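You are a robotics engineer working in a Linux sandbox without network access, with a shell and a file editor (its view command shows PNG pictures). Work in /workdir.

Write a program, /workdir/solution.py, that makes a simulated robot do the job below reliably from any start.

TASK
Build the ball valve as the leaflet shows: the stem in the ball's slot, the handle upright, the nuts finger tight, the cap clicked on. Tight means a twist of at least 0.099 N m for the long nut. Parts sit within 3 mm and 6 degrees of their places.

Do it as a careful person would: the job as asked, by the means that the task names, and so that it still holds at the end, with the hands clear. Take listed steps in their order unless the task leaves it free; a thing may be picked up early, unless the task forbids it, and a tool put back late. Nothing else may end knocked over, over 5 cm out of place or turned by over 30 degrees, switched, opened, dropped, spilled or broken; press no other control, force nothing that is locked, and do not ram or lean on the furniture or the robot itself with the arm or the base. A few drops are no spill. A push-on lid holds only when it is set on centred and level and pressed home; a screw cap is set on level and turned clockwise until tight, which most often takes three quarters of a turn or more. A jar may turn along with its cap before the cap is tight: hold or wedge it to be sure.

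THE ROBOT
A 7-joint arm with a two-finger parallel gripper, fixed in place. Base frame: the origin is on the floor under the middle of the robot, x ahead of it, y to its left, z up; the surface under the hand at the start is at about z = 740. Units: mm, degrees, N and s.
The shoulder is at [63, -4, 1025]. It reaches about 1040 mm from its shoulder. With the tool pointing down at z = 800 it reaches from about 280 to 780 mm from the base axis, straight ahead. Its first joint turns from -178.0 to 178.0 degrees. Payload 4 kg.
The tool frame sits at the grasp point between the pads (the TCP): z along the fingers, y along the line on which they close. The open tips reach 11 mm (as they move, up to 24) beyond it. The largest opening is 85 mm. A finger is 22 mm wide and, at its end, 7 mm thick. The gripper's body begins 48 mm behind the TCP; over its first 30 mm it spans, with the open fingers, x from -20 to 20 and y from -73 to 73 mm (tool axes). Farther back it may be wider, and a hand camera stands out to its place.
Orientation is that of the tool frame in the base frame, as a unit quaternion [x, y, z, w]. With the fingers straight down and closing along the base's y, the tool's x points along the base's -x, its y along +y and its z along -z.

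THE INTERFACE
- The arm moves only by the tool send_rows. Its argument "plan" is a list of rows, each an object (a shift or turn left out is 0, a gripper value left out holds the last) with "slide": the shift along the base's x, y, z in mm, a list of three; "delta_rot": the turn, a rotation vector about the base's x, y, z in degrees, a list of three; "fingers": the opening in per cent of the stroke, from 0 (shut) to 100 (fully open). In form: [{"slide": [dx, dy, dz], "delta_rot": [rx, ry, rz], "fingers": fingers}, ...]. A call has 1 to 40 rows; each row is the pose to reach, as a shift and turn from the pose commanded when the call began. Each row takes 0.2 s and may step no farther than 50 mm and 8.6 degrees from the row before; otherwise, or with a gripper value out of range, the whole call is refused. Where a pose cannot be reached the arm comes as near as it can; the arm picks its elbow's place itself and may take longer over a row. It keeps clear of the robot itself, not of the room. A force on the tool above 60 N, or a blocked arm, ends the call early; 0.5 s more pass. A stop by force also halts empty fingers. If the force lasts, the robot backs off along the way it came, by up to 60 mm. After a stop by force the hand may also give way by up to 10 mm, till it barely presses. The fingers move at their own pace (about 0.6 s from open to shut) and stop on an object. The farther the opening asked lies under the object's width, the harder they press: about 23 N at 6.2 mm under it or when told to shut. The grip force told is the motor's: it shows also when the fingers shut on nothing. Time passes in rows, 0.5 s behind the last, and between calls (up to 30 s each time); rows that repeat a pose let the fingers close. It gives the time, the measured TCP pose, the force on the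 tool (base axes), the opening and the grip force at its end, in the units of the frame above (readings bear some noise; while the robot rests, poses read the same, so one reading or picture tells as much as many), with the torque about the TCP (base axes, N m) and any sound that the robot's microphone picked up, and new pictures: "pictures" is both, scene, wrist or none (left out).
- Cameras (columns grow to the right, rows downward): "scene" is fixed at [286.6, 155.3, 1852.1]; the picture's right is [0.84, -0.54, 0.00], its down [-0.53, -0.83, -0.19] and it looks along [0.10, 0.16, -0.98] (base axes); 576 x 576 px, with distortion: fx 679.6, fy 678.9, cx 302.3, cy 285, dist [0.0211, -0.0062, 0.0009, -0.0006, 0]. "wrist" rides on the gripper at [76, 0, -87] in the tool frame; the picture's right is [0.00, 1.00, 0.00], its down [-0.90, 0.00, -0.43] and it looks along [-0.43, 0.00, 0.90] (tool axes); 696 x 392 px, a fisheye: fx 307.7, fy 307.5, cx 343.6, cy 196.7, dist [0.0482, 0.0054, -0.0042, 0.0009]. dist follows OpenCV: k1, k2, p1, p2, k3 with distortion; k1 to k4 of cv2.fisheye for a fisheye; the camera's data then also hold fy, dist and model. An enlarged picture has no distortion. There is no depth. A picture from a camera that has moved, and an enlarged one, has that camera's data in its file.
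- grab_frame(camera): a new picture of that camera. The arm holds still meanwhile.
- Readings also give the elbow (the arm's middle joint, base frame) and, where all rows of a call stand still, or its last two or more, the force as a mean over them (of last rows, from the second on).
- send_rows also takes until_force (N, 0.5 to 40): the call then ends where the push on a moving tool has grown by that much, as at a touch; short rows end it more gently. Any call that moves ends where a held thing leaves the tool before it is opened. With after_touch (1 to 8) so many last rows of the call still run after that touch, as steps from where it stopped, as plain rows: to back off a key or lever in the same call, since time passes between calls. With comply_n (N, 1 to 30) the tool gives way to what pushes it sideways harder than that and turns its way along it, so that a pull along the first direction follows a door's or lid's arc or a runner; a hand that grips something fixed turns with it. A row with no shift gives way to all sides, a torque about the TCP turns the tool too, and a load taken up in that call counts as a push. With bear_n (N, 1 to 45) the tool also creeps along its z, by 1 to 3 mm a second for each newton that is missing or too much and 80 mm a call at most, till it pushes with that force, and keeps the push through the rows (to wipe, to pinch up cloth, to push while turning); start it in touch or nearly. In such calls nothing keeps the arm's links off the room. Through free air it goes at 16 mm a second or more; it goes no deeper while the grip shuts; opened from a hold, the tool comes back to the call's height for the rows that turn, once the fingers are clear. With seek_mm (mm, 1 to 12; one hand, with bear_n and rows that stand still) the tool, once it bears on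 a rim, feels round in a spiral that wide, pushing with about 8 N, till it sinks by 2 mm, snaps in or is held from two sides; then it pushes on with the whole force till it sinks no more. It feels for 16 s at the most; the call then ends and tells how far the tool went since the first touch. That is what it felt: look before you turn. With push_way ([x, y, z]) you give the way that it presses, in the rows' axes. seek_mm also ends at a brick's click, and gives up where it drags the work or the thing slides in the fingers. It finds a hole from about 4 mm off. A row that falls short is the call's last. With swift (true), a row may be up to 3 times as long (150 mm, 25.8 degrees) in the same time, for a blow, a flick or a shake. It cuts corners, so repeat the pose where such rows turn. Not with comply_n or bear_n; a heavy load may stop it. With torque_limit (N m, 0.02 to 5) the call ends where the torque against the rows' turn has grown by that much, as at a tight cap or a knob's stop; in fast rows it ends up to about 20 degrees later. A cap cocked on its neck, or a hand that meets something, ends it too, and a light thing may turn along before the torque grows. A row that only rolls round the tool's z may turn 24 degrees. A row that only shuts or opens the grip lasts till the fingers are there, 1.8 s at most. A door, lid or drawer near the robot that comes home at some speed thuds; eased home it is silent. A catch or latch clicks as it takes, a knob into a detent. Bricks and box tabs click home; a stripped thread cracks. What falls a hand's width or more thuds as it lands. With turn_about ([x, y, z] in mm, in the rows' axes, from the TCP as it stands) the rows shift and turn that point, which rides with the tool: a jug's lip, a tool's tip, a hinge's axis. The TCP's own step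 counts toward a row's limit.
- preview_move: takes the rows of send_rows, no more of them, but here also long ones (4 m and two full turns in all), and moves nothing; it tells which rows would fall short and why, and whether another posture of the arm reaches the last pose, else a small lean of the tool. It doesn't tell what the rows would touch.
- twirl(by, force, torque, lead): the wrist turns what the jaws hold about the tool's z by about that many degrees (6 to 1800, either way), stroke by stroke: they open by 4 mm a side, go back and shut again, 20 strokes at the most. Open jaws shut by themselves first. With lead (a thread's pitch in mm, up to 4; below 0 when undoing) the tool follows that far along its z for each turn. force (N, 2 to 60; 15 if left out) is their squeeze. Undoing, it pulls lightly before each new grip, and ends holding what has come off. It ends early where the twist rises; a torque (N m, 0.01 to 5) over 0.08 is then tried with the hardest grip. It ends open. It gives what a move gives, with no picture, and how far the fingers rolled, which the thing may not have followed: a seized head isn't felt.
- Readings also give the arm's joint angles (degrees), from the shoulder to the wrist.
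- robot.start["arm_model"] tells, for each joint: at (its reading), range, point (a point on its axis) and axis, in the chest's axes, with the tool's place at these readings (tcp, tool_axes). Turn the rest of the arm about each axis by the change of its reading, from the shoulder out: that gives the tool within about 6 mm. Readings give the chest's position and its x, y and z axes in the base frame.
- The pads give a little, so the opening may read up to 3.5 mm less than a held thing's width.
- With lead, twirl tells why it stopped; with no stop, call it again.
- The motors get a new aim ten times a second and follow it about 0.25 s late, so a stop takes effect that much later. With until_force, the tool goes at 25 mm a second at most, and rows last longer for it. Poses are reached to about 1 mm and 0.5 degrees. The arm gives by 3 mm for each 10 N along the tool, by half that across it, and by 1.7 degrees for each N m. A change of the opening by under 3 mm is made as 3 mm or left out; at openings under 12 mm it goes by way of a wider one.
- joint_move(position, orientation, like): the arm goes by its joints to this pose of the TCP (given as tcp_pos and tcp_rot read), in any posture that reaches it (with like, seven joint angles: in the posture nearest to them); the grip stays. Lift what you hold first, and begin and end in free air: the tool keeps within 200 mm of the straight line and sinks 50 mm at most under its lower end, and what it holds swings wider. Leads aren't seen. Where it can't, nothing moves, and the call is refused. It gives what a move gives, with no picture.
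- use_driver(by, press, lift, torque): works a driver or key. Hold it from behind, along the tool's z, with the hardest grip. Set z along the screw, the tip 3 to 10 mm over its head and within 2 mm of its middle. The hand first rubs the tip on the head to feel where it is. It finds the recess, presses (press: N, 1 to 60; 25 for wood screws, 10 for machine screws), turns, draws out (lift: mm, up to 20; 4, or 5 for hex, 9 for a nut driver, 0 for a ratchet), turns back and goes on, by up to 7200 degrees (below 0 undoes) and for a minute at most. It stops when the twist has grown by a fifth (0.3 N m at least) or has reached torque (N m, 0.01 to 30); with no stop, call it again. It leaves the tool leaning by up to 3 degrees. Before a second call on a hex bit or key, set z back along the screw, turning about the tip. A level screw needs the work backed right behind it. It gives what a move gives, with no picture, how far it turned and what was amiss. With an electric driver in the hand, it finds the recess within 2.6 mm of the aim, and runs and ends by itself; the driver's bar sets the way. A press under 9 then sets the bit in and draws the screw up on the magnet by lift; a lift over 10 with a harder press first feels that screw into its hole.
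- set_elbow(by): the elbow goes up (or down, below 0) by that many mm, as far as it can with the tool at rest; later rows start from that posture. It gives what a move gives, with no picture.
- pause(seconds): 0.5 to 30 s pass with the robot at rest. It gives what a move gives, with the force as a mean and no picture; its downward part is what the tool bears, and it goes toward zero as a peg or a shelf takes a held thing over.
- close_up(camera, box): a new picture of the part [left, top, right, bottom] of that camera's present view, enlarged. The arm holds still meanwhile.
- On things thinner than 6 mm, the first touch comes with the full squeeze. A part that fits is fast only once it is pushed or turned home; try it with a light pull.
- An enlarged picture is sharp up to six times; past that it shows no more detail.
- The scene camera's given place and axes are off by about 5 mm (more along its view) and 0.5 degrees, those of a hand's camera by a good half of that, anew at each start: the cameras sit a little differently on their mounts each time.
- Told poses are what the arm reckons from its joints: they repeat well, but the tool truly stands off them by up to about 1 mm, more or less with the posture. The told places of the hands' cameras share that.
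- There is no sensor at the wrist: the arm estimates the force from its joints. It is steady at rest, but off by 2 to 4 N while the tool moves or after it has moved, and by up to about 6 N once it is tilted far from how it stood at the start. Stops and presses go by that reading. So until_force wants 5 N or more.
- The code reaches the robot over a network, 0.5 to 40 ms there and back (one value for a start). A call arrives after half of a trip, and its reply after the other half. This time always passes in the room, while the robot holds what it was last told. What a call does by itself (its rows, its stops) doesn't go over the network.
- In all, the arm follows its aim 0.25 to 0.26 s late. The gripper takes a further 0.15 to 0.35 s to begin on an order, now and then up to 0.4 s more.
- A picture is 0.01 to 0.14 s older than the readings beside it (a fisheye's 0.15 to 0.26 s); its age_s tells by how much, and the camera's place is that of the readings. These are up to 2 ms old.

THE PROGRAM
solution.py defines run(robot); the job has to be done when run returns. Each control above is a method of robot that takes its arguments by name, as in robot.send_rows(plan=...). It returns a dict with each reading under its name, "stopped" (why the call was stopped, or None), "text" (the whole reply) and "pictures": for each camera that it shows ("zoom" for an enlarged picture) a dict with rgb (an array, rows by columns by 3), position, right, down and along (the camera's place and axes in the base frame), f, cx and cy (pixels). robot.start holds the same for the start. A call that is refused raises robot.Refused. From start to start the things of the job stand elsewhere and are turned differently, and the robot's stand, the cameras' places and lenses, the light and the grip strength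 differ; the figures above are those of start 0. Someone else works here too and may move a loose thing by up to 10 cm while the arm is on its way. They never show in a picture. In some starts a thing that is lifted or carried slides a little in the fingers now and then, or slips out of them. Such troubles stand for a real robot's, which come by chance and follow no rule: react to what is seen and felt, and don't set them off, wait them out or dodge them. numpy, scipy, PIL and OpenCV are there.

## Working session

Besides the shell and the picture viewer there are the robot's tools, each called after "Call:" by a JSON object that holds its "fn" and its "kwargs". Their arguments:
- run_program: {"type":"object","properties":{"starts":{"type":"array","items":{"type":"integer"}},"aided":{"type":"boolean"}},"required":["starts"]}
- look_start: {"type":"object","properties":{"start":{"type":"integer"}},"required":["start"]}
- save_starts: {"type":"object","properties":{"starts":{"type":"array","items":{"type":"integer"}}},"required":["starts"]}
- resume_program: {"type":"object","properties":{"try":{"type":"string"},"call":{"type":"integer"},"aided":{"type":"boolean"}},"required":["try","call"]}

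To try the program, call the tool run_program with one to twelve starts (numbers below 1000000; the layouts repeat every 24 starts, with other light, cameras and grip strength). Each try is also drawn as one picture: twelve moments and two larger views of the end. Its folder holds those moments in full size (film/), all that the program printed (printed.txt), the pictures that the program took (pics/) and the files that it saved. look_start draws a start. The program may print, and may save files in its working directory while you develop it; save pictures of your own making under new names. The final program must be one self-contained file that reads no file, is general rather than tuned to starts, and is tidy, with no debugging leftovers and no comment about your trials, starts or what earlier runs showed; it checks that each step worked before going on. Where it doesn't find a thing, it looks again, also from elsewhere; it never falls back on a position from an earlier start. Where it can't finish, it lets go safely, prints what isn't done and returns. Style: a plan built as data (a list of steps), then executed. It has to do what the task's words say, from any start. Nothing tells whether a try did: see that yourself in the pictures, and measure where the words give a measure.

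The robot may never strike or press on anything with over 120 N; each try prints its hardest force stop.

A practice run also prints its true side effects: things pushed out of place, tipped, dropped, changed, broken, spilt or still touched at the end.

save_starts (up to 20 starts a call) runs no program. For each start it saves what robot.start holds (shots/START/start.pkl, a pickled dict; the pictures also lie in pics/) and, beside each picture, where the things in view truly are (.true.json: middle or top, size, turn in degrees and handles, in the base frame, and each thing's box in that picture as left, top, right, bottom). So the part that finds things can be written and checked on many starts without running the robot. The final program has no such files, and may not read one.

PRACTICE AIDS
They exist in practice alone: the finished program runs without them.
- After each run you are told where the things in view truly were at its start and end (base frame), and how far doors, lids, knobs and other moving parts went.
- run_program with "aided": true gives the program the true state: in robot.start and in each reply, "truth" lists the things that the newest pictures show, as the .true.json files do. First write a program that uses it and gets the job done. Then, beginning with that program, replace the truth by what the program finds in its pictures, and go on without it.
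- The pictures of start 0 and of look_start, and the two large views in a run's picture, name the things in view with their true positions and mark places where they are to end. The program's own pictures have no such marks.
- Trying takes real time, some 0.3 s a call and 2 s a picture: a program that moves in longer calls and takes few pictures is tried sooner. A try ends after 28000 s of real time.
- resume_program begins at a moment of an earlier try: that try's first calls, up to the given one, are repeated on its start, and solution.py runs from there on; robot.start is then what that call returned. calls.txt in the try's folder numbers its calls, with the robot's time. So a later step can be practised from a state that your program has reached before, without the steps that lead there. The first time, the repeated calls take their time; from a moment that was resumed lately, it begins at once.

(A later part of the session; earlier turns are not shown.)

```bash
cd /workdir/dev; cat e20.py; cat mk.sh mkx.sh; cat dbg.py
```

```text
def EXP(job):
    arm=job.arm;F=job.bench.fixture;Y=F[:3,1];b=job.bench
    P={p[2].kind:p[2] for p in PLAN if len(p)>2}
    def say(n): log(n,rel(arm.pose)[:3],'lag',dif(arm.pose,arm.aim)[:3],'F',arm.force@F[:3,:3],arm.opening,arm.heard)
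    def gauge(*names):
        for side in (90,-90):
            v=job.peek(apply(F,[0,-55,66]),42,35,heading(Y)+side)
            sc=[s for s in b.screens() if s[0] not in (BODY,STEM,RING,HANDLE,CAP)]
            parts={n:F@P[n].goal for n in ('body',)+names};out=[]
            for n in parts:
                o=sc+[(KINDS[m].model,T) for m,T in parts.items() if m!=n]
                T,ag=max((_fit(KINDS[n].model,shift(*Y*d)@parts[n]@turn(z=a),[v],(.3,2,.3,.1,.1,.1) if n=='body' else (.3,2,.5,3,2,1),(1.6,.9,.5),o,F) for d in (-1.5,0,1.5) for a in ((0,20,40) if n=='cap' else (0,))),key=lambda f:f[1])
                parts[n]=T;out.append(f'{n} {rel(T)[1]-rel(parts["body"])[1]*(n!="body"):.1f} t{angle_between(T[:3,2],UP):.0f} ({ag:.2f})')
            log('GAUGE',' '.join(out),snap('gauge',v,[(KINDS[m].model,T) for m,T in parts.items()],sc))
    mode=CFG['mode']
    if mode==1:
        gauge('stem')
        job.build(P['ring']);gauge('stem','ring')
        job.fit_in(P['handle']);job.lost=None;b.built.append(Thing(KINDS['handle'],F@P['handle'].goal));gauge('stem','ring','handle')
        p=P['cap']._replace(force=0);goal=job.fetch(p);arm.heard='';job.insert(p,goal);say('in')
        arm.move(UP*1.2);say('up')
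        for i in range(7): arm.move(Y*2);say('push')
        arm.move(UP*2);say('up');arm.move(UP*-4);say('down');arm.move(UP*2)
        arm.move(Y*(arm.pose-arm.aim)[:3,3]@Y*0+Y*((arm.pose-arm.aim)[:3,3]@Y));say('eased')
        job.let_go();b.built.append(Thing(KINDS['cap'],F@P['cap'].goal));gauge('ring','handle','cap')
        T=F@hand(90,0,np.array([0,-79.35-11,56.5+fingertip(0)]))
        job.travel(shift(*-Y*10)@T,0);arm.go(shift(*Y*3)@T,step=2,until_force=6);say('touch')
        for f in (20,30,38,45):
            arm.follow([arm.aim]*10,bear_n=f,push_way=Y.tolist());say(f'bear {f}');arm.aim=arm.pose
        arm.go(shift(*-Y*10)@T,step=5);gauge('ring','handle','cap')
    if mode==2:
        v=job.peek(apply(F,[0,0,85]),30,0);log(snap('bore',v,[]))
        p=P['cap']._replace(force=0,goal=shift(0,-78,62.5)@FRONTWARD,past=0,stops=(8,));goal=job.fetch(p);arm.heard='';job.insert(p,goal);say('in')
        for i in range(34):
            arm.follow([shift(*Y*.5)@arm.aim]*3);log('  ',rel(arm.pose@job.held.pose)[:3],(arm.force@F[:3,:3]).round(1),arm.heard)
            if arm.force@Y<-16: break
        arm.move(Y*((arm.pose-arm.aim)[:3,3]@Y));say('eased')
        job.let_go();b.built.append(Thing(KINDS['cap'],F@P['cap'].goal));gauge('stem','cap')
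        T=F@hand(90,0,np.array([0,-79.35-11,56.5+fingertip(0)]))
        job.travel(shift(*-Y*10)@T,0);arm.go(shift(*Y*3)@T,step=2,until_force=6);say('touch')
        for f in (6,12,20,30,38):
            arm.follow([arm.aim]*10,bear_n=f,push_way=Y.tolist());say(f'bear {f}');arm.aim=arm.pose
        arm.go(shift(*-Y*10)@T,step=5);gauge('stem','cap')
        v=job.peek(apply(F,[0,0,85]),30,0);log(snap('bore',v,[]))
    X=F[:3,0]
    def base():
        job.build(P['ring'])
        job.fit_in(P['handle']);job.lost=None;b.built.append(Thing(KINDS['handle'],F@P['handle'].goal))
    def pull():
        T=F@hand(90,10,(0,-65.8,58.5))@shift(11,0,-fingertip(5.8))
        log('corner',rel(T@shift(11,0,fingertip(5.8)))[:3],rel(T@shift(-11,0,fingertip(5.8)))[:3])
        job.travel(shift(*-Y*14)@T,14);arm.go(T,step=3,until_force=6);say('at pin')
        arm.pinch(5.8,False);say('pinched')
        p0=arm.pose;arm.aim=p0
        arm.move(-Y*2.8);say('pulled');log('by',(arm.pose-p0)[:3,3]@Y)
        arm.grip(14);arm.move(-Y*14);gauge('stem','ring','handle')
    def shove(S,way,top=21):
        if S:
            for i in range(8):
                miss=S+arm.force@way
                if miss<1.5: break
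                arm.move(way*min(miss/3,3));say('side')
        for i in range(14):
            arm.follow([shift(*Y*1.2)@arm.aim]*2);log('  ',rel(arm.pose@job.held.pose)[:3],(arm.force@F[:3,:3]).round(1),arm.heard)
            if arm.force@Y<-top or arm.heard: break
    if mode==3:
        base();goal=job.fetch(P['cap']);arm.heard='';job.insert(P['cap']._replace(force=0,goal=P['cap'].goal),shift(z=.8)@goal);say('in');e=arm.aim
        shove(0,X,17);arm.go(e);say('eased');job.let_go();b.built.append(Thing(KINDS['cap'],F@P['cap'].goal));gauge('ring','handle','cap')
        T=F@hand(90,0,np.array([0,-79.35-11,56.5+fingertip(0)]))
        for up in (0,.35):
            job.travel(shift(*-Y*10)@T,0);arm.go(shift(*Y*3)@T,step=2,until_force=6);say('touch')
            for f in (20,30,38,45):
                arm.follow([arm.aim]*10,bear_n=f,push_way=unit(Y+UP*up).tolist());say(f'bear {f}');arm.aim=arm.pose
            arm.go(shift(*-Y*10)@T,step=5);gauge('ring','handle','cap')
            if arm.heard: break
    if mode==4:
        base()
        for S,way in CFG['loads']:
            way={'x':X,'z':-UP}[way];pull()
            p=P['cap']._replace(force=0,goal=shift(0,-76,62.3)@FRONTWARD,past=0,stops=(12,));goal=job.fetch(p);arm.heard='';job.insert(p,goal);say('in');e=arm.aim
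            shove(S,way,19)
            if arm.heard:
                arm.go(shift(*Y*4)@e);say('neutral');job.let_go();b.built.append(Thing(KINDS['cap'],F@P['cap'].goal));gauge('ring','handle','cap');break
            arm.go(shift(*Y*3)@e);arm.go(shift(*-Y*14)@e,step=4);job.recover();gauge('stem','ring','handle')
#!/bin/bash
# mk.sh "dict(...)"  -> solution.py with the dev harness
cd /workdir/dev; cat src/*.py dbg.py > ../solution.py; echo "CFG=${1:-dict()}" >> ../solution.py; python3 -m py_compile ../solution.py
#!/bin/bash
# mkx.sh eNN.py "dict(...)" -> solution.py running EXP(job)
cd /workdir/dev; cat src/*.py dbg.py $1 > ../solution.py; echo "CFG=dict(${2:-dict()},exp=1)" >> ../solution.py; python3 -m py_compile ../solution.py


# ======================= dev only
import pickle,os,time,sys,json
np.set_printoptions(precision=2,suppress=True,linewidth=200,legacy='1.25')
class Spy:
    def __init__(s,robot,n=0): s._r=robot;s.n=n;s.start=robot.start;s.Refused=robot.Refused;s.t=robot.start['t'];s.truth=None
    def __getattr__(s,k):
        f=getattr(s._r,k)
        def g(**a):
            s.n+=1;r=f(**a);s.t=r.get('t',s.t)
            if 'truth' in r and r['truth']: s.truth=r['truth']
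            if k not in('close_up','grab_frame','preview_move'):
                x=tail(r)
                if x and not (a.get('until_force') and 'changed by as much' in x and 'heard' not in x): log('   !',k,x[:260],'J',np.round(r['joint angles']).astype(int).tolist() if 'reach' in x else '')
            return r
        return g
def tail(st):
    known=('t:','tcp_','wrist_f','torque:','opening','grip_f','joint','elbow','chest','mean force','stops so far')
    return ' / '.join(l for l in st['text'].split('\n') if l and not l.startswith(known))
JOB=None;LOG=open('log.txt','w');NP=[0]
def log(*a):
    print(f'[{JOB.robot.n} {JOB.robot.t:.0f}s]' if JOB else '',*a,file=LOG,flush=True)
def rel(T):
    if JOB.bench is None: return T[:3,3]
    T=inv(JOB.bench.fixture)@T;return np.r_[T[:3,3],rotvec(T)].round(1)
def dif(T,U): 
    R=JOB.bench.fixture[:3,:3].T if JOB.bench else np.eye(3)
    return np.r_[R@(T-U)[:3,3],R@rotvec(T@inv(U))].round(1)
NAMES={id(k.model):n for n,k in KINDS.items()};NAMES[id(FIXTURE)]='fixture'
TN={'body seal':'seal','ball seat':'seat','slotted ball':'ball','centre body':'body','upper valve end':'end','valve stem':'stem','gland ring':'ring','wing handle':'handle','stud washer':'washer','long nut':'nut','stem cap':'cap'}
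_fit=fit;FITS=[]
def fit(model,T,views,spread,reaches=(1.6,.9,.5),screens=(),axes=np.eye(4)):
    r=_fit(model,T,views,spread,reaches,screens,axes);FITS.append((model,T,views,r,list(screens)));return r
def snap(name,view,items,screens=()):
    im=np.clip(view.rgb,0,255).astype(np.uint8).copy()
    for m,T in items:
        for u,w in view.trace(m,T,[*[s for s in screens if s[0] is not m or not alike(s[1],T,5,400)],*[i for i in items if i[0] is not m],*view.hand])[1][::2]: cv2.circle(im,(int(u),int(w)),1,(255,0,0),-1)
    cv2.putText(im,f'{NP[0]} {name}',(5,30),0,1.1,(255,255,0),2);cv2.imwrite(f's{NP[0]:03d}.jpg',im[...,::-1]);NP[0]+=1;return f's{NP[0]-1:03d}'
_look=Arm.look;VIEWS=[]
def look(s,point,half):
    v=_look(s,point,half);VIEWS.append(v);del VIEWS[:-8];return v
Arm.look=look
def true(name,T):
    c=[t for t in JOB.robot.truth or [] if TN.get(t['name'])==name]
    if not c: return ''
    t=min(c,key=lambda t:norm(t['centre']-T[:3,3]));return f"true-est {(t['centre']-T[:3,3])@JOB.bench.fixture[:3,:3]} tilt {t['tilt']} yaw {wrap(t['yaw']-heading(JOB.bench.fixture[:3,0])):.0f}"
def keep(name,**d):
    def pv(v): return (dict(v.data,rgb=cv2.imencode('.jpg',v.data['rgb'],[1,95])[1]),v.hand[0][1] if v.hand else None,JOB.arm.opening)
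    if 'views' in d: d['views']=[pv(v) for v in d['views']]
    pickle.dump(dict(d,state=state()),open(f'k{NP[0]:03d}_{name}.pkl','wb'))
def after(cls,name):
    def deco(f):
        o=getattr(cls,name)
        def g(s,*a,**k):
            FITS.clear();t=time.process_time();pre=[x.pose.copy() for x in a if isinstance(x,Thing)]
            try: r=o(s,*a,**k)
            except Setback as e:
                if name in('line_up','pick'):
                    log(name,'SETBACK',e,[round(x[3][1],2) for x in FITS],snap(name+' FAIL',VIEWS[-1],[(FITS[0][0],FITS[0][3][0])]) if FITS else '')
                raise
            f(s,r,pre,time.process_time()-t,*a,**k);return r
        setattr(cls,name,g)
    return deco
@after(Scout,'survey')
def _(s,r,pre,t): log('survey',f'{t:.0f}cpu',' '.join(f"{x.kind.name}{rel(x.pose)[:2].round().astype(int).tolist()}" for x in s.bench.loose),'leaflet',rel(s.bench.leaflet))
@after(Bench,'spot')
def _(s,r,pre,t,kind,areas,*a,**k): log(' spot',kind.name,[round(m,2) for m,_ in r[:6]],f'{t:.0f}cpu',snap('spot '+kind.name,areas[0][0],[(kind.model,T) for m,T in r[:1]]) if len(areas)==1 else '')
@after(Bench,'measure')
def _(s,r,pre,t,thing,views):
    keep('measure',views=views,kind=thing.kind.name,pre=pre[0],pose=thing.pose,truth=JOB.robot.truth)
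    log(' measure',thing.kind.name,round(r,2),rel(thing.pose),'fits',[round(x[3][1],2) for x in FITS],true(thing.kind.name,thing.pose),f'{t:.0f}cpu',snap('measure',views[1],[thing.shape],s.screens(thing)))
_cal=calibrate
def calibrate(v,F):
    r=_cal(v,F);log('calibrate',r[0][:3,3],rotvec(r[0]),r[1][:3,3],rotvec(r[1]),round(r[2],2));return r
_slot=slot_in
def slot_in(view,T):
    r=_slot(view,T);log(' slot',round(r[1],2),rel(r[0]),'seen from',round(wrap(heading(T[:3,3]-view.eye)-heading(r[0][:3,1]))),true('ball',r[0]),snap('slot',view,[(BALL,r[0])]));return r
def gs(p):
    if not p: return None
    g,Q=p;f=lambda T:f'yaw {wrap(hand_yaw(T)-heading(JOB.bench.fixture[:3,1])):.0f} tilt {np.degrees(np.arctan2(-T[2,0],-T[2,2])):.0f} roll {JOB.arm.roll(T):.0f}'
    return f'w{g.hold.width} s{g.hold.sink} o{g.opening} pick {f(g.pose)} -> {rel(Q)[:3]} {f(Q@inv(g.carry))}'
@after(Handler,'plan_fit')
def _(s,r,pre,t,*a): log(' plan_fit',gs(r),f'{t:.0f}cpu')
@after(Handler,'plan_aside')
def _(s,r,pre,t,*a): log(' plan_aside',gs(r),f'{t:.0f}cpu')
@after(Handler,'plan_shove')
def _(s,r,pre,t,*a): log(' plan_shove',r and (rel(r[0]),r[1]@s.bench.fixture[:3,:3]),f'{t:.0f}cpu')
@after(Handler,'pick')
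def _(s,r,pre,t,thing,grip,*a): log(' pick',f'g{s.arm.state["grip_force"]}',round(FITS[0][3][1],2),'moved',dif(thing.pose,pre[0]),'op',s.arm.opening,'carry',(s.held.pose-grip.carry)[:3,3],snap('pick',VIEWS[-1],[thing.shape]))
@after(Handler,'line_up')
def _(s,r,pre,t,place,goal):
    keep('line_up',views=VIEWS[-1:],start=FITS[0][1],goal=goal,truth=JOB.robot.truth,tool=s.arm.pose)
    A=inv(s.arm.pose);d=lambda x:np.r_[(A@x[3][0]-A@x[1])[:3,3],A[:3,:3]@rotvec(x[3][0]@inv(x[1]))].round(1)
    log(' line_up firm',round(FITS[0][3][1],2),d(FITS[0]),'slid',round(FITS[1][3][1],2),d(FITS[1]),'onto',round(FITS[-1][3][1],2),dif(r,goal)[[0,1,2,5]],'op',s.arm.opening,
        snap('line_up',VIEWS[-1],[(s.held.kind.model,s.arm.pose@s.held.pose),(FITS[-1][0],FITS[-1][3][0])],s.bench.screens()))
@after(Job,'inspect')
def _(s,r,pre,t,place):
    goal=s.bench.fixture@place.goal;T=r.pose if r else goal;keep('inspect',views=VIEWS[-1:],goal=goal,kind=place.kind,truth=JOB.robot.truth)
    by={}
    for x in FITS: by[id(x[2][0])]=max(by.get(id(x[2][0]),0),round(x[3][1],2))
    log(' inspect',place.kind,r and place.suits(inv(s.bench.fixture)@T),list(by.values()),'coat',np.round(VIEWS[-1].coat(KINDS[place.kind],T,s.bench.screens()),2),dif(T,goal),true(place.kind,goal),snap('inspect',VIEWS[-1],[(KINDS[place.kind].model,T)],s.bench.screens()))
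_follow=Arm.follow
def follow(s,poses,opening=None,**o):
    r=_follow(s,poses,opening,**o)
    if o and JOB.bench and (r or JOB.held): log('  guarded','STOP' if r else 'end','off',dif(s.pose,poses[-1])[:3],'F',s.force@JOB.bench.fixture[:3,:3],*(('part',rel(s.pose@JOB.held.pose)[:3]) if JOB.held else ()))
    return r
Arm.follow=follow
_move=Arm.move;_push=Arm.push
def push(s,way,force):
    tr=[];p=s.pose
    def mv(*a,**k): r=_move(s,*a,**k);tr.append((round(float((s.pose-p)[:3,3]@way),1),round(float(-s.force@way))));return r
    s.move=mv;r=_push(s,way,force);del s.move;log('  push from',rel(p)[:3],tr);return r
Arm.push=push
_tw=Arm.twirl
def twirl(s,*a): r=_tw(s,*a);log('  twirl',rel(s.pose)[:3],'op',s.opening);return r
Arm.twirl=twirl
def state():
    j=JOB;b=j.bench;th=lambda l:[(t.kind.name,t.pose) for t in l]
    return dict(mount=j.arm.mount,n=j.robot.n,missing=j.missing,surveys=j.surveys,bench=b and (b.fixture,b.leaflet,th(b.loose),th(b.built)),held=j.held and (j.held.kind.name,j.held.pose))
def restore(j,S):
    j.arm.mount=S['mount'];j.missing=S['missing'];j.surveys=S['surveys']
    if S['bench']:
        F,L,lo,bu=S['bench'];b=j.bench=Bench(F);b.leaflet=L;b.loose=[Thing(KINDS[k],T) for k,T in lo];b.built=[Thing(KINDS[k],T) for k,T in bu]
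def run(robot):
    global JOB
    cfg=CFG;n=int(os.getcwd().split('start')[-1]);first=0
    if robot.start['t']>0.1:
        d=glob.glob(f"/workdir/runs/{cfg['from']:03d}_start{n}")[0];first=cfg['step'];S=pickle.load(open(f'{d}/step{first:02d}.pkl','rb'))
        now=robot.start;spy=Spy(robot,S['n']);spy.start=pickle.load(open(d+'/start.pkl','rb'));JOB=job=Job(spy);job.arm.state=S['last'];job.arm.aim=S['aim'];restore(job,S)
    else:
        spy=Spy(robot);JOB=job=Job(spy);job.missing=Counter(d[0].kind for _,a,*d in PLAN if a is Job.build)
    pickle.dump(dict(spy.start),open('start.pkl','wb'))
    def wrapped(k,title,action):
        seen=[]
        def g(job,*d):
            if not seen: pickle.dump(dict(state(),last={a:b for a,b in job.arm.state.items() if a!='pictures'},aim=job.arm.aim),open(f'step{k:02d}.pkl','wb'))
            seen.append(1);log(f'== {k} {title}' if len(seen)==1 else f'== retry {k} {title}')
            try:
                if cfg.get('neg') and len(seen)==1 and action is Job.build: log('NEG');job.inspect(d[0])
                return action(job,*d)
            except Setback as e: log('SETBACK',e);raise
        return g
    t=time.time()
    if 'exp' in cfg: return EXP(job)
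    execute(job,[(p[0],wrapped(k,*p[:2]),*p[2:]) for k,p in enumerate(PLAN)][first:cfg.get('stop',99)])
    log('END real',round(time.time()-t),'cpu',round(time.process_time()))
import glob
```

```bash
cd /workdir/dev; cat src/d_arm.py src/g_build.py
```

```text
# ---------------------------------------------------------------- the arm

STROKE = 85.0
UP = np.array([0.0, 0.0, 1.0])


def hand(yaw, tilt=0.0, position=(0, 0, 0)):
    """The tool pointing down, its camera looking along `yaw`, its fingers leaning that way by `tilt`."""
    return shift(*position) @ turn(z=yaw) @ turn(y=180 - tilt)


def lean(T):
    """The rotation vector that tips the tool from straight down to where it points."""
    return unit(np.cross(-UP, T[:3, 2])) * angle_between(-UP, T[:3, 2])


def tilt_for(up):
    """The hand's tilt at which this direction of the tool frame points up."""
    return round(np.degrees(np.arctan2(-up[0], -up[2])), 1)


def hand_yaw(T):
    return heading((turn(*-lean(T)) @ T)[:3, 1]) - 90


def fingertip(opening):
    """How far the fingertips reach beyond the TCP."""
    return np.sqrt(57.5 ** 2 - (opening / 2 - 5.6) ** 2) - 33.0


def pinching(point, yaw, tilt, sink, width):
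    """The tool pose whose pads close on the point, with their lowest corner `sink` under it."""
    T, slope = hand(yaw, tilt), np.radians(abs(tilt))
    inward = np.clip(0.6 * sink / max(np.tan(slope), 1e-6), 4, 11)
    under = point - UP * (sink - inward * np.sin(slope))
    return placed(T, under - apply(T, [np.sign(tilt) * (11 - inward), 0, fingertip(width)]))


def between_pads(points, width):
    """Whether the pads, this far apart, bear on some of these points of the tool frame."""
    return ((abs(points[:, 0]) < 10) & (abs(points[:, 1]) > width / 2 - 1.5) & (points[:, 2] < fingertip(width) - 1.5)).any()


@lru_cache(None)
def gripper(opening):
    """The hand's shape in the tool frame."""
    t, h = fingertip(opening), opening / 2
    finger = [(11, h, h + 7.5, t - 38, t), (8, h, h + 12, t - 38, t - 14), (14, h + 1, h + 30, t - 56, t - 35),
              (20, min(h + 1, 9), h + 14, -50, t - 39)]
    return Model([*[box(-x, x, *sorted((side * a, side * b)), z0, z1) for x, a, b, z0, z1 in finger for side in (-1, 1)],
                  box(-20, 20, -h - 14, h + 14, -98, -48), box(-14, 14, -0.45 * h - 56, 0.45 * h + 56, -102, -48),
                  box(-44, 44, -44, 44, -260, -97), box(-62, -36, -16, 16, -120, -76), box(40, 85, -46, 46, -160, -118),
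                  slab(outline(4, 16), -32, 0, at=shift(76, 0, -87) @ turn(y=-25.5))], 4.0)


class Arm:
    """Moves the tool and takes the hand camera's pictures. `aim` is the pose last commanded."""

    def __init__(self, robot):
        self.robot = robot
        self.state = robot.start
        self.aim = self.pose
        self.mount, self.heard = np.eye(4), ''
        self.wide = robot.start['pictures']['wrist']
        self.camera = inv(self.pose) @ View(self.wide).told
        model = robot.start['arm_model']
        joints = robot.start['chest position'] + np.array([*model['point'], model['tcp']]) @ np.array(robot.start['chest axes'])
        self.shoulder = np.r_[joints[0, :2], joints[1, 2]]
        self.upper, self.fore, self.hand = norm(np.diff(joints[1::2], axis=0))

    @property
    def pose(self):
        T = shift(*self.state['tcp_pos'])
        T[:3, :3] = Rotation.from_quat(self.state['tcp_rot']).as_matrix()
        return T

    @property
    def opening(self):
        return self.state['opening']

    @property
    def force(self):
        return np.array(self.state['wrist_force'])

    @property
    def shape(self):
        return gripper(int(np.clip(round(self.opening), 0, STROKE))), self.pose

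    def wrist(self, T):
        """The wrist's middle, from the shoulder."""
        return T[:3, 3] - self.hand * T[:3, 2] - self.shoulder

    def elbow(self, T):
        """The highest place of the elbow, from the shoulder."""
        wrist = self.wrist(T)
        way, along = unit(wrist), (self.upper ** 2 - self.fore ** 2 + wrist @ wrist) / (2 * norm(wrist))
        return way * along + unit(UP - way * way[2]) * np.sqrt(max(self.upper ** 2 - along ** 2, 0))

    def within(self, T):
        """The pose, moved toward the robot or away from it as far as its reach demands."""
        wrist = self.wrist(T)
        out = np.clip(norm(wrist[:2]), 215, np.sqrt((self.upper + self.fore - 14) ** 2 - wrist[2] ** 2))
        return shift(*unit(wrist[:2]) * out - wrist[:2]) @ T

    def bend(self, T):
        """The wrist's bend in degrees; below 0 where it is bent the unusual way."""
        forearm, axis = unit(self.wrist(T) - self.elbow(T)), T[:3, 2]
        usual = np.cross(forearm, axis) @ unit(np.cross(UP, self.wrist(T)))
        return angle_between(forearm, axis) if forearm @ axis < 0 < usual else np.degrees(np.arcsin(usual))

    def reaches(self, T):
        return norm((self.within(T) - T)[:3, 3]) < 0.01 and 12 < self.bend(T) < 108

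    def roll(self, T):
        """About the last joint's angle that this pose takes."""
        return wrap(180 + hand_yaw(T) - heading(self.wrist(T)))

    def swing(self, T):
        """The turn of the hand that leads to T without winding the last joint past its end."""
        now, joint = self.aim, self.state['joint angles'][6]
        wound = joint + wrap(self.roll(now) - joint)
        goal = min(self.roll(T) + np.array([-360, 0, 360]), key=lambda a: abs(a - wound) + 16 * max(abs(a) - 175, 0))
        return goal - wound + wrap(heading(self.wrist(T)) - heading(self.wrist(now)))

    def effort(self, T):
        """How awkward the pose is for the arm; about 1 is worth avoiding."""
        sideways = abs(T[:3, 2] @ unit(np.cross(UP, self.wrist(T))))
        return max(abs(self.roll(T)) - 140, 0) / 40 + abs(self.swing(T)) / 300 + 1.5 * sideways + max(28 - self.bend(T), 0) / 4

    @staticmethod
    def between(A, B, step=42.0, swing=None):
        """Poses from A to B, a row apart."""
        yaw, tipped, tipping, way = hand_yaw(A), lean(A), lean(B) - lean(A), B[:3, 3] - A[:3, 3]
        swing = wrap(hand_yaw(B) - yaw) if swing is None else swing + wrap(hand_yaw(B) - yaw - swing)
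        n = int(max(1, np.ceil(norm(way) / step), np.ceil((abs(swing) + norm(tipping)) / 8)))
        return [placed(turn(*tipped + tipping * s) @ hand(yaw + swing * s), A[:3, 3] + way * s) for s in np.arange(1, n + 1) / n]

    def follow(self, poses, opening=None, **options):
        """Go through these poses. Returns why the arm stopped short, or None."""
        fingers = {} if opening is None else {'fingers': float(np.clip(opening / STROKE * 100, 0, 100))}
        while poses:
            turned = np.cumsum([norm(rotvec(b @ inv(a))) for a, b in zip([self.aim] + poses, poses)])
            n = min(40, int((turned < 170).sum()))
            plan = [{'slide': (T - self.aim)[:3, 3].tolist(), 'delta_rot': rotvec(T @ inv(self.aim)).tolist(), **fingers} for T in poses[:n]]
            self.state = self.robot.send_rows(plan=plan, **options)
            self.heard += self.state['text'].partition('heard:')[2].partition('\n')[0]
            if self.state['stopped'] or 'out of reach' in self.state['text']:
                self.aim = self.pose
                return self.state['stopped'] or 'out of reach'
            self.aim, poses = poses[n - 1], poses[n:]
        return None

    def go(self, T, opening=None, step=42.0, **options):
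        return self.follow(self.between(self.aim, T, step), opening, **options)

    def move(self, way, opening=None, step=42.0, **options):
        return self.go(shift(*way) @ self.aim, opening, step, **options)

    def grip(self, opening):
        self.follow([self.aim], opening)

    def pinch(self, width, thin):
        """Close on a part: first just up to it, so that the fingers do not strike it."""
        self.grip(width - 0.4)
        self.grip(min(width - 3.7, self.opening - 3.2) if thin else 0)

    def nip(self, width):
        """Close on a flat part until it is just felt; a harder grip with the pads' very ends squeezes it out."""
        for under in (0.7, 1.2, 1.7):
            self.follow([self.aim] * 3, width - under)
            if self.state['grip_force'] > 1.2:
                break
            self.grip(width + 5)

    def holds(self, hold):
        return abs(self.opening - hold.width + 0.5) < 3.5 and self.state['grip_force'] > 0.4

    def unwind(self):
        """Rise, and go by the joints to the arm's plain posture."""
        self.go(self.within(placed(self.pose, np.r_[self.pose[:2, 3], self.shoulder[2] + 60])))
        bearing = heading(self.pose[:3, 3] - self.shoulder)
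        T = hand(bearing + 180, 0, self.shoulder + apply(turn(z=bearing), [420, 0, 80]))
        self.state = self.robot.joint_move(position=T[:3, 3].tolist(), orientation=Rotation.from_matrix(T[:3, :3]).as_quat().tolist(),
                                           like=[float(bearing), 20, 0, 75, 0, 85, 0])
        self.aim = self.pose

    def touch(self, T, force, step):
        """Go toward T until something is met; a first stop may be the force reading's drift. Returns how far short it is."""
        if self.go(T, step=step, until_force=force) and norm((self.pose - T)[:3, 3]) > 4:
            self.go(T, step=2, until_force=force)
        return norm((self.pose - T)[:3, 3])

    def push(self, way, force):
        """From a touch, push along `way` with this force; then ease off, staying where the push has led."""
        for _ in range(8):
            missing = force + self.force @ way
            if missing < 3 or self.move(way * min(missing / 2.6, 6), step=2):
                break
        self.move(way * min((self.pose - self.aim)[:3, 3] @ way, 0), step=5)

    def twirl(self, degrees, torque, lead):
        self.state = self.robot.twirl(by=degrees, force=15, torque=torque, lead=lead)
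        self.aim = self.pose

    def rest_elbow(self):
        """In free air: bring the elbow back up, and the aim back to where the tool is."""
        low = self.shoulder[2] + self.elbow(self.pose)[2] - self.state['elbow'][2]
        if low > 15 and abs(self.roll(self.pose)) < 160:
            self.state = self.robot.set_elbow(by=float(low + 10))
        if norm((self.aim - self.pose)[:3, 3]) > 1.2 or norm(rotvec(self.aim @ inv(self.pose))) > 0.6:
            self.aim = self.pose

    def look(self, point, half):
        """An enlarged picture of what lies within `half` mm of the point, once the arm has come to rest."""
        self.state = self.robot.pause(seconds=0.6)
        lens, pose = View(self.wide), self.pose @ self.camera
        u, v = lens.project(point, pose @ self.mount)
        height, width = lens.rgb.shape[:2]
        size = np.clip(half / norm(point - pose[:3, 3]) * self.wide['f'], width / 12, height / 2 - 1)
        u, v = np.clip(u, size, width - size), np.clip(v, size, height - size)
        reply = self.robot.close_up(camera='wrist', box=[float(c) for c in (u - size, v - size, u + size, v + size)])
        return View(reply['pictures']['zoom'], self.mount, [self.shape])

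    def viewing(self, point, distance, yaw, tilt):
        """The tool pose that has the point on the camera's axis."""
        T = hand(yaw, tilt)
        return placed(T, point - apply(T @ self.camera, [0, 0, distance]))


# ---------------------------------------------------------------- handling the parts

# The tool pose that takes a part, the part's pose in the tool frame, the hold, and the opening to come and go with.
Grip = namedtuple('Grip', 'pose carry hold opening')
DOWNWARD, BACKWARD = -UP, np.array([0.0, 1.0, 0.0])
ROOMS = ((10, 2.5), (7, 1.5), (5, 0.6))         # how much wider than a part the fingers open, and how far they keep off all else
NUDGES = ((0, 0), (0, 0), (0.9, 0), (-0.9, 0), (0, 0.9), (0, -0.9), (1.3, 1.3), (-1.3, -1.3), (1.3, -1.3), (-1.3, 1.3))


def key(T):
    return (T.round(1) + 0.0).tobytes()


class Handler(Scout):
    """Picks parts up, sets them aside and brings them to their places."""

    def grips(self, thing, holds):
        """All ways to pinch the part that are within reach, each with its cost."""
        thin = thing.kind.thin
        for hold, S in product(holds, thing.kind.twins):
            U = thing.pose @ S @ hold.frame
            for side, tilt in product((90, -90), TILTS) if abs(U[2, 0]) < 0.1 else ():
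                H = pinching(U[:3, 3], heading(U[:3, 0]) + side, tilt, hold.sink, hold.width)
                carry = inv(H) @ thing.pose @ S
                if self.arm.reaches(H) and (thin or between_pads(apply(carry, thing.kind.model.points[::3]), hold.width)):
                    tried = sum((1 if used is hold else 0.3) * alike(placed(H, thing.place), T, 20, 25) for T, used in self.bench.misses)
                    yield hold.cost + abs(tilt) / (2 if thin and hold.sink < 2 else 20) + self.arm.effort(H) + tried, Grip(H, carry, hold, None)

    def roomy(self, T, width, room, but):
        """Whether the fingers can come to this pose, or leave it, and close on a part."""
        gap, margin = room
        return (self.free(T, width + gap, margin, but) and self.free(T, width, margin, but)
                and all(self.free(T @ shift(z=-back), width + gap, margin, but) for back in (20, 45)))

    def choose(self, thing, options, placing):
        """Of options (cost, grip, how), the cheapest that has room and for which `placing` finds the part's next pose."""
        taken, put = {}, {}
        options = [(cost + 1.5 * k, room, grip, how) for cost, grip, how in options for k, room in enumerate(ROOMS)]
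        for _, room, grip, how in sorted(options, key=lambda o: o[0]):
            taking, putting = (room, key(grip.pose)), (room, key(grip.carry), how)
            if put.get(putting, True) is not None:
                if taking not in taken:
                    fingers = apply(inv(grip.carry), gripper(round(min(grip.hold.width + room[0], STROKE))).points)
                    taken[taking] = not thing.kind.model.contains(fingers, 0.5).any() and self.roomy(grip.pose, grip.hold.width, room, thing)
                if taken[taking]:
                    put[putting] = placing(grip, how, room)
                    if put[putting] is not None:
                        return grip._replace(opening=grip.hold.width + room[0]), put[putting]
        return None

    def plan_fit(self, thing, place):
        """A grip with which the part can go straight to its place, and its pose there; or None."""
        kind, goal, way = thing.kind, self.bench.fixture @ place.goal, self.bench.fixture[:3, :3] @ place.way
        holds = [hold if place.sink is None else hold._replace(sink=place.sink) for hold in kind.holds if not hold.shaky]

        def leaning(Q, grip):
            """How far the hand leans there; at the front of the valve its camera has to look at it."""
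            T = Q @ inv(grip.carry)
            return 180 if T[:3, 0] @ way > 0.3 > abs(way[2]) else angle_between(T[:3, 2], -UP)

        def placing(grip, _, room):
            goals = [goal @ S for S in kind.twins[:kind.fold] if leaning(goal @ S, grip) < leaning(goal, grip) + 3]
            for Q in sorted(goals, key=lambda Q: self.arm.effort(Q @ inv(grip.carry))):
                poses = [shift(*-way * back) @ Q @ inv(grip.carry) for back in np.linspace(place.short, place.stops[0], 4)]
                if all(self.free(T, grip.hold.width + gap, room[1], thing) for gap in (room[0], 0) for T in poses):
                    return Q
            return None

        return self.choose(thing, [(cost + leaning(goal, grip) / 15, grip, None) for cost, grip in self.grips(thing, holds)
                                   if leaning(goal, grip) < place.lean], placing)

    def plan_aside(self, thing, place, last=False):
        """A grip, and a pose to put the part down in from which it can go on to its place; or None. The `last` such move
        has to turn it the right side up. A washer goes on a rib, where the fingers can reach under it."""
        kind, here, options, prospects = thing.kind, thing.pose, [], {}
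        spots = self.bench.perches(thing) if kind.model is WASHER else self.bench.free_spots(thing.place, self.arm.shoulder)
        tops = [(0 if angle_between(kind.upward(place.goal, rest), UP) < 5 else 7, S[:3, :3] @ rest[2, :3])
                for rest in kind.rests for S in kind.twins[::max(kind.fold // 2, 1)]] + [(9, None)]
        for (cost, grip), (loss, top) in product(self.grips(thing, kind.holds), tops):
            up = grip.pose[2, :3] if top is None else grip.carry[:3, :3] @ top
            tilt = tilt_for(up)
            if abs(up[1]) < 0.12 and abs(tilt) < 56 and not (last and loss):
                options.append((cost + loss + abs(tilt) / 30 + (tilt > 30), grip, tilt))

        def leads_on(Q):
            there = key(kind.nearest(Q, here))
            if there not in prospects and len(prospects) < 40:
                thing.pose = Q
                prospects[there] = self.plan_fit(thing, place) or (place.askew(Q) > 45 and self.plan_aside(thing, place, True))
                thing.pose = here
            return prospects.get(there, True)

        return self.choose(thing, options, lambda grip, tilt, room: next(
            (Q for Q in self.spare_poses(thing, grip, tilt, room, spots) if last or leads_on(Q)), None))

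    def spare_poses(self, thing, grip, tilt, room, spots, fall=0.0):
        """Poses `fall` mm over the spots in which the tilted hand can leave the part."""
        model = thing.kind.model
        for spot in spots:
            poses = [hand(yaw, tilt) @ grip.carry for yaw in range(0, 360, 30)]
            poses = [placed(Q, spot - UP * (apply(Q, model.points)[:, 2].min() - Q[2, 3] - fall)) for Q in poses]
            for Q in sorted(poses, key=lambda Q: self.arm.effort(Q @ inv(grip.carry)))[:7]:
                if self.roomy(Q @ inv(grip.carry), grip.hold.width, room, thing) and self.bench.clear(model, Q, 5, thing):
                    yield Q

    def plan_shove(self, thing):
        """Where the shut fingers start and how they move to push the part to where it can be gripped; or None."""
        kind, bench, here = thing.kind, self.bench, thing.pose
        ground, behind = bench.ground(thing.place), kind.model.radius + 14
        for far, bearing in product((25, 60, 120), np.roll(range(0, 360, 30), bench.trouble(thing.place))):
            side, way = (apply(turn(z=heading(bench.fixture[:3, 0]) + bearing), v) for v in ([0, 1, 0], [1, 0, 0]))
            ends = [shift(*way * far * share) @ here for share in (0.3, 0.6, 1)]
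            if not all(bench.clear(kind.model, shift(z=1) @ T, 0.5, thing) and bench.vacant(kind, T, thing) for T in ends):
                continue
            thing.pose = ends[-1]
            gained = any(self.roomy(grip.pose, grip.hold.width, ROOMS[0], thing) for _, grip in self.grips(thing, kind.holds))
            thing.pose, stroke = here, way * (far + 12)
            for tilt, yaw, aside in product(TILTS[:7], range(0, 360, 90), (0, 5, -5)) if gained else ():
                T = pinching(ground + UP * 5 - way * behind + side * aside, heading(way) + yaw, tilt, 4, 0)
                if all(self.free(shift(*step) @ T, 0, 1, thing) for step in (UP * 40, 0 * UP, stroke / 3, stroke * 2 / 3, stroke)):
                    return T, stroke
        return None

    def shove(self, thing):
        plan, arm = self.plan_shove(thing), self.arm
        self.bench.misses += [(shift(*thing.place), None)] * 2
        if plan:
            T, stroke = plan
            self.travel(shift(z=40) @ T, 0)
            if arm.touch(T, 8, 5) < 3:
                arm.go(shift(z=-2.5 * thing.kind.thin) @ T)
                arm.move(stroke, step=4, until_force=15)
                thing.pose = shift(*(arm.pose - T)[:2, 3] - 12 * unit(stroke)[:2]) @ thing.pose
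                arm.move(-3 * unit(stroke))
            arm.move(UP * 40, step=15)

    def pick(self, thing, grip, away=UP * 25):
        """Take the part, after a last look from just over it."""
        arm, bench, kind, hold, screens = self.arm, self.bench, thing.kind, grip.hold, self.bench.screens(thing)
        self.travel(grip.pose @ shift(z=-45), grip.opening)
        view = arm.look(thing.place, kind.model.radius + 14)
        T, agree = fit(kind.model, thing.pose, [view], (2, 2, 0.005, 0.005, 0.005, 0.05), (3, 1.6, 0.9, 0.5), screens)
        if merit(kind, T, [view], agree, screens) < 0.6 * kind.least or not alike(T, thing.pose, 4, 8):
            raise Setback(f'the {kind.name} has been moved')
        pose, thing.pose = T @ inv(thing.pose) @ grip.pose, T
        bench.misses.append((placed(pose, thing.place), hold))
        arm.go(pose @ shift(z=-45))
        if arm.touch(shift(z=2) @ pose, 9, 5) > 2:
            arm.go(pose @ shift(z=-45))
            raise Setback(f'the fingers met something beside the {kind.name}')
        arm.go(shift(z=-hold.dip) @ pose, hold.width + 5, step=3)
        arm.nip(hold.width) if hold.shaky else arm.pinch(hold.width, kind.thin)
        carry = inv(arm.pose) @ pose @ grip.carry
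        carry[1, 3] = grip.carry[1, 3]
        if arm.holds(hold):
            arm.go(shift(*unit(away) * 4) @ pose, step=4)
        if not arm.holds(hold):
            arm.go(shift(z=1) @ pose, max(grip.opening, arm.opening + 5))
            arm.go(pose @ shift(z=-45))
            raise Setback(f'the fingers did not get hold of the {kind.name}')
        bench.misses.pop()
        bench.loose.remove(thing)
        self.held, self.grip = Thing(kind, carry), grip
        arm.go(shift(*away) @ pose, step=13)
        self.check_hold()

    def let_go(self):
        """Open, and draw the fingers back. Returns the part, where it was let go."""
        arm, thing = self.arm, Thing(self.held.kind, self.arm.pose @ self.held.pose)
        self.held = None
        arm.grip(self.grip.opening)
        arm.go(arm.aim @ shift(z=-45), step=15)
        return thing

    def put_down(self, pose):
        tool = pose @ inv(self.held.pose)
        self.travel(shift(z=25) @ tool)
        if self.arm.touch(shift(z=-1.5) @ tool, 6, 3) > 7 and self.balked is not self.held:
            self.balked = self.held
            self.bench.misses.append((shift(*self.bench.ground(pose[:3, 3])), None))
            raise Setback(f'something lies where the {self.held.kind.name} was to be put down')
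        self.bench.loose.append(self.let_go())

    def line_up(self, place, goal):
        """From one picture of both, correct where the held part is and where it is to go. Returns the latter."""
        arm, bench, kind = self.arm, self.bench, self.held.kind
        T = arm.pose @ self.held.pose
        view = arm.look(T[:3, 3], max(kind.model.radius + 16, 50))
        firm, slid = (fit(kind.model, T, [view], spread, reaches, bench.screens(), arm.pose) for spread, reaches in (
            ((1, 0.3, 0.02, 0.05, 0.05, 0.05), (2, 1, 0.5)), ((4, 1, 4, 1, 8, 1), (7, 4, 2, 1, 0.5))))
        T, agree = slid if slid[1] > firm[1] + 0.1 else firm
        if agree < 0.5 * kind.least:
            raise Setback(f'the {kind.name} does not sit in the fingers as it should')
        self.held.pose = inv(arm.pose) @ T
        onto = next((thing for thing in bench.built if thing.kind.name == place.onto), Thing(BASE, bench.fixture))
        screens = [shape for shape in bench.screens() if shape[0] is not onto.kind.model] + [(kind.model, T)]
        seen, agree = fit(onto.kind.model, onto.pose, [view], (1, 1, 0.02, 0.005, 0.005, 0.2), (1.6, 0.9, 0.5), screens)
        return seen @ inv(onto.pose) @ goal if agree > 0.2 and alike(seen, onto.pose, 2.5, 3) else goal

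    def insert(self, place, goal):
        """Bring the held part to its place, and keep hold of it."""
        arm, axes = self.arm, self.bench.fixture[:3, :3]
        way = axes @ place.way
        sideways = np.array([axes[:, 0], np.cross(way, axes[:, 0])])

        def at(pose, back):
            return shift(*-way * back) @ pose @ inv(self.held.pose)

        def left(pose):
            return (pose - arm.pose @ self.held.pose)[:3, 3] @ way

        def sight():
            seen = self.line_up(place, goal)
            T = at(seen, place.short)
            if not alike(self.held.pose, self.grip.carry, 3, 4) and (
                    angle_between(T[:3, 2], -UP) > place.lean + 4 or not self.free(T, self.grip.hold.width, -0.5)):
                raise Setback(f'the {self.held.kind.name} has slid in the fingers')
            return seen

        self.travel(at(goal, place.stops[0]))
        entry = arm.aim
        try:
            for before, stop in zip(place.stops, place.stops[1:]):
                seen = sight()
                arm.go(at(seen, before))
                arm.touch(at(seen, stop), 8, 5)
                self.check_hold()
            for nudge in NUDGES:
                seen = shift(*nudge @ sideways) @ sight()
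                arm.go(at(seen, place.stops[-1]), step=5)
                depths = np.arange(-place.past, place.short, 0.25)
                back = next((back for back in depths if self.free(at(seen, back), self.grip.hold.width, 0)), place.short - 1)
                arm.go(at(seen, back), step=2, until_force=8 if place.way is DOWNWARD else 13)
                if place.force and left(seen) < place.short + 3:
                    arm.push(way, place.force)
                self.check_hold()
                if left(seen) < place.short:
                    return
                arm.go(at(seen, place.stops[-1]), step=5)
            raise Setback(f'the {self.held.kind.name} does not go in')
        except Setback:
            arm.move(way * min((entry - arm.aim)[:3, 3] @ way, 0), step=8)
            raise
```

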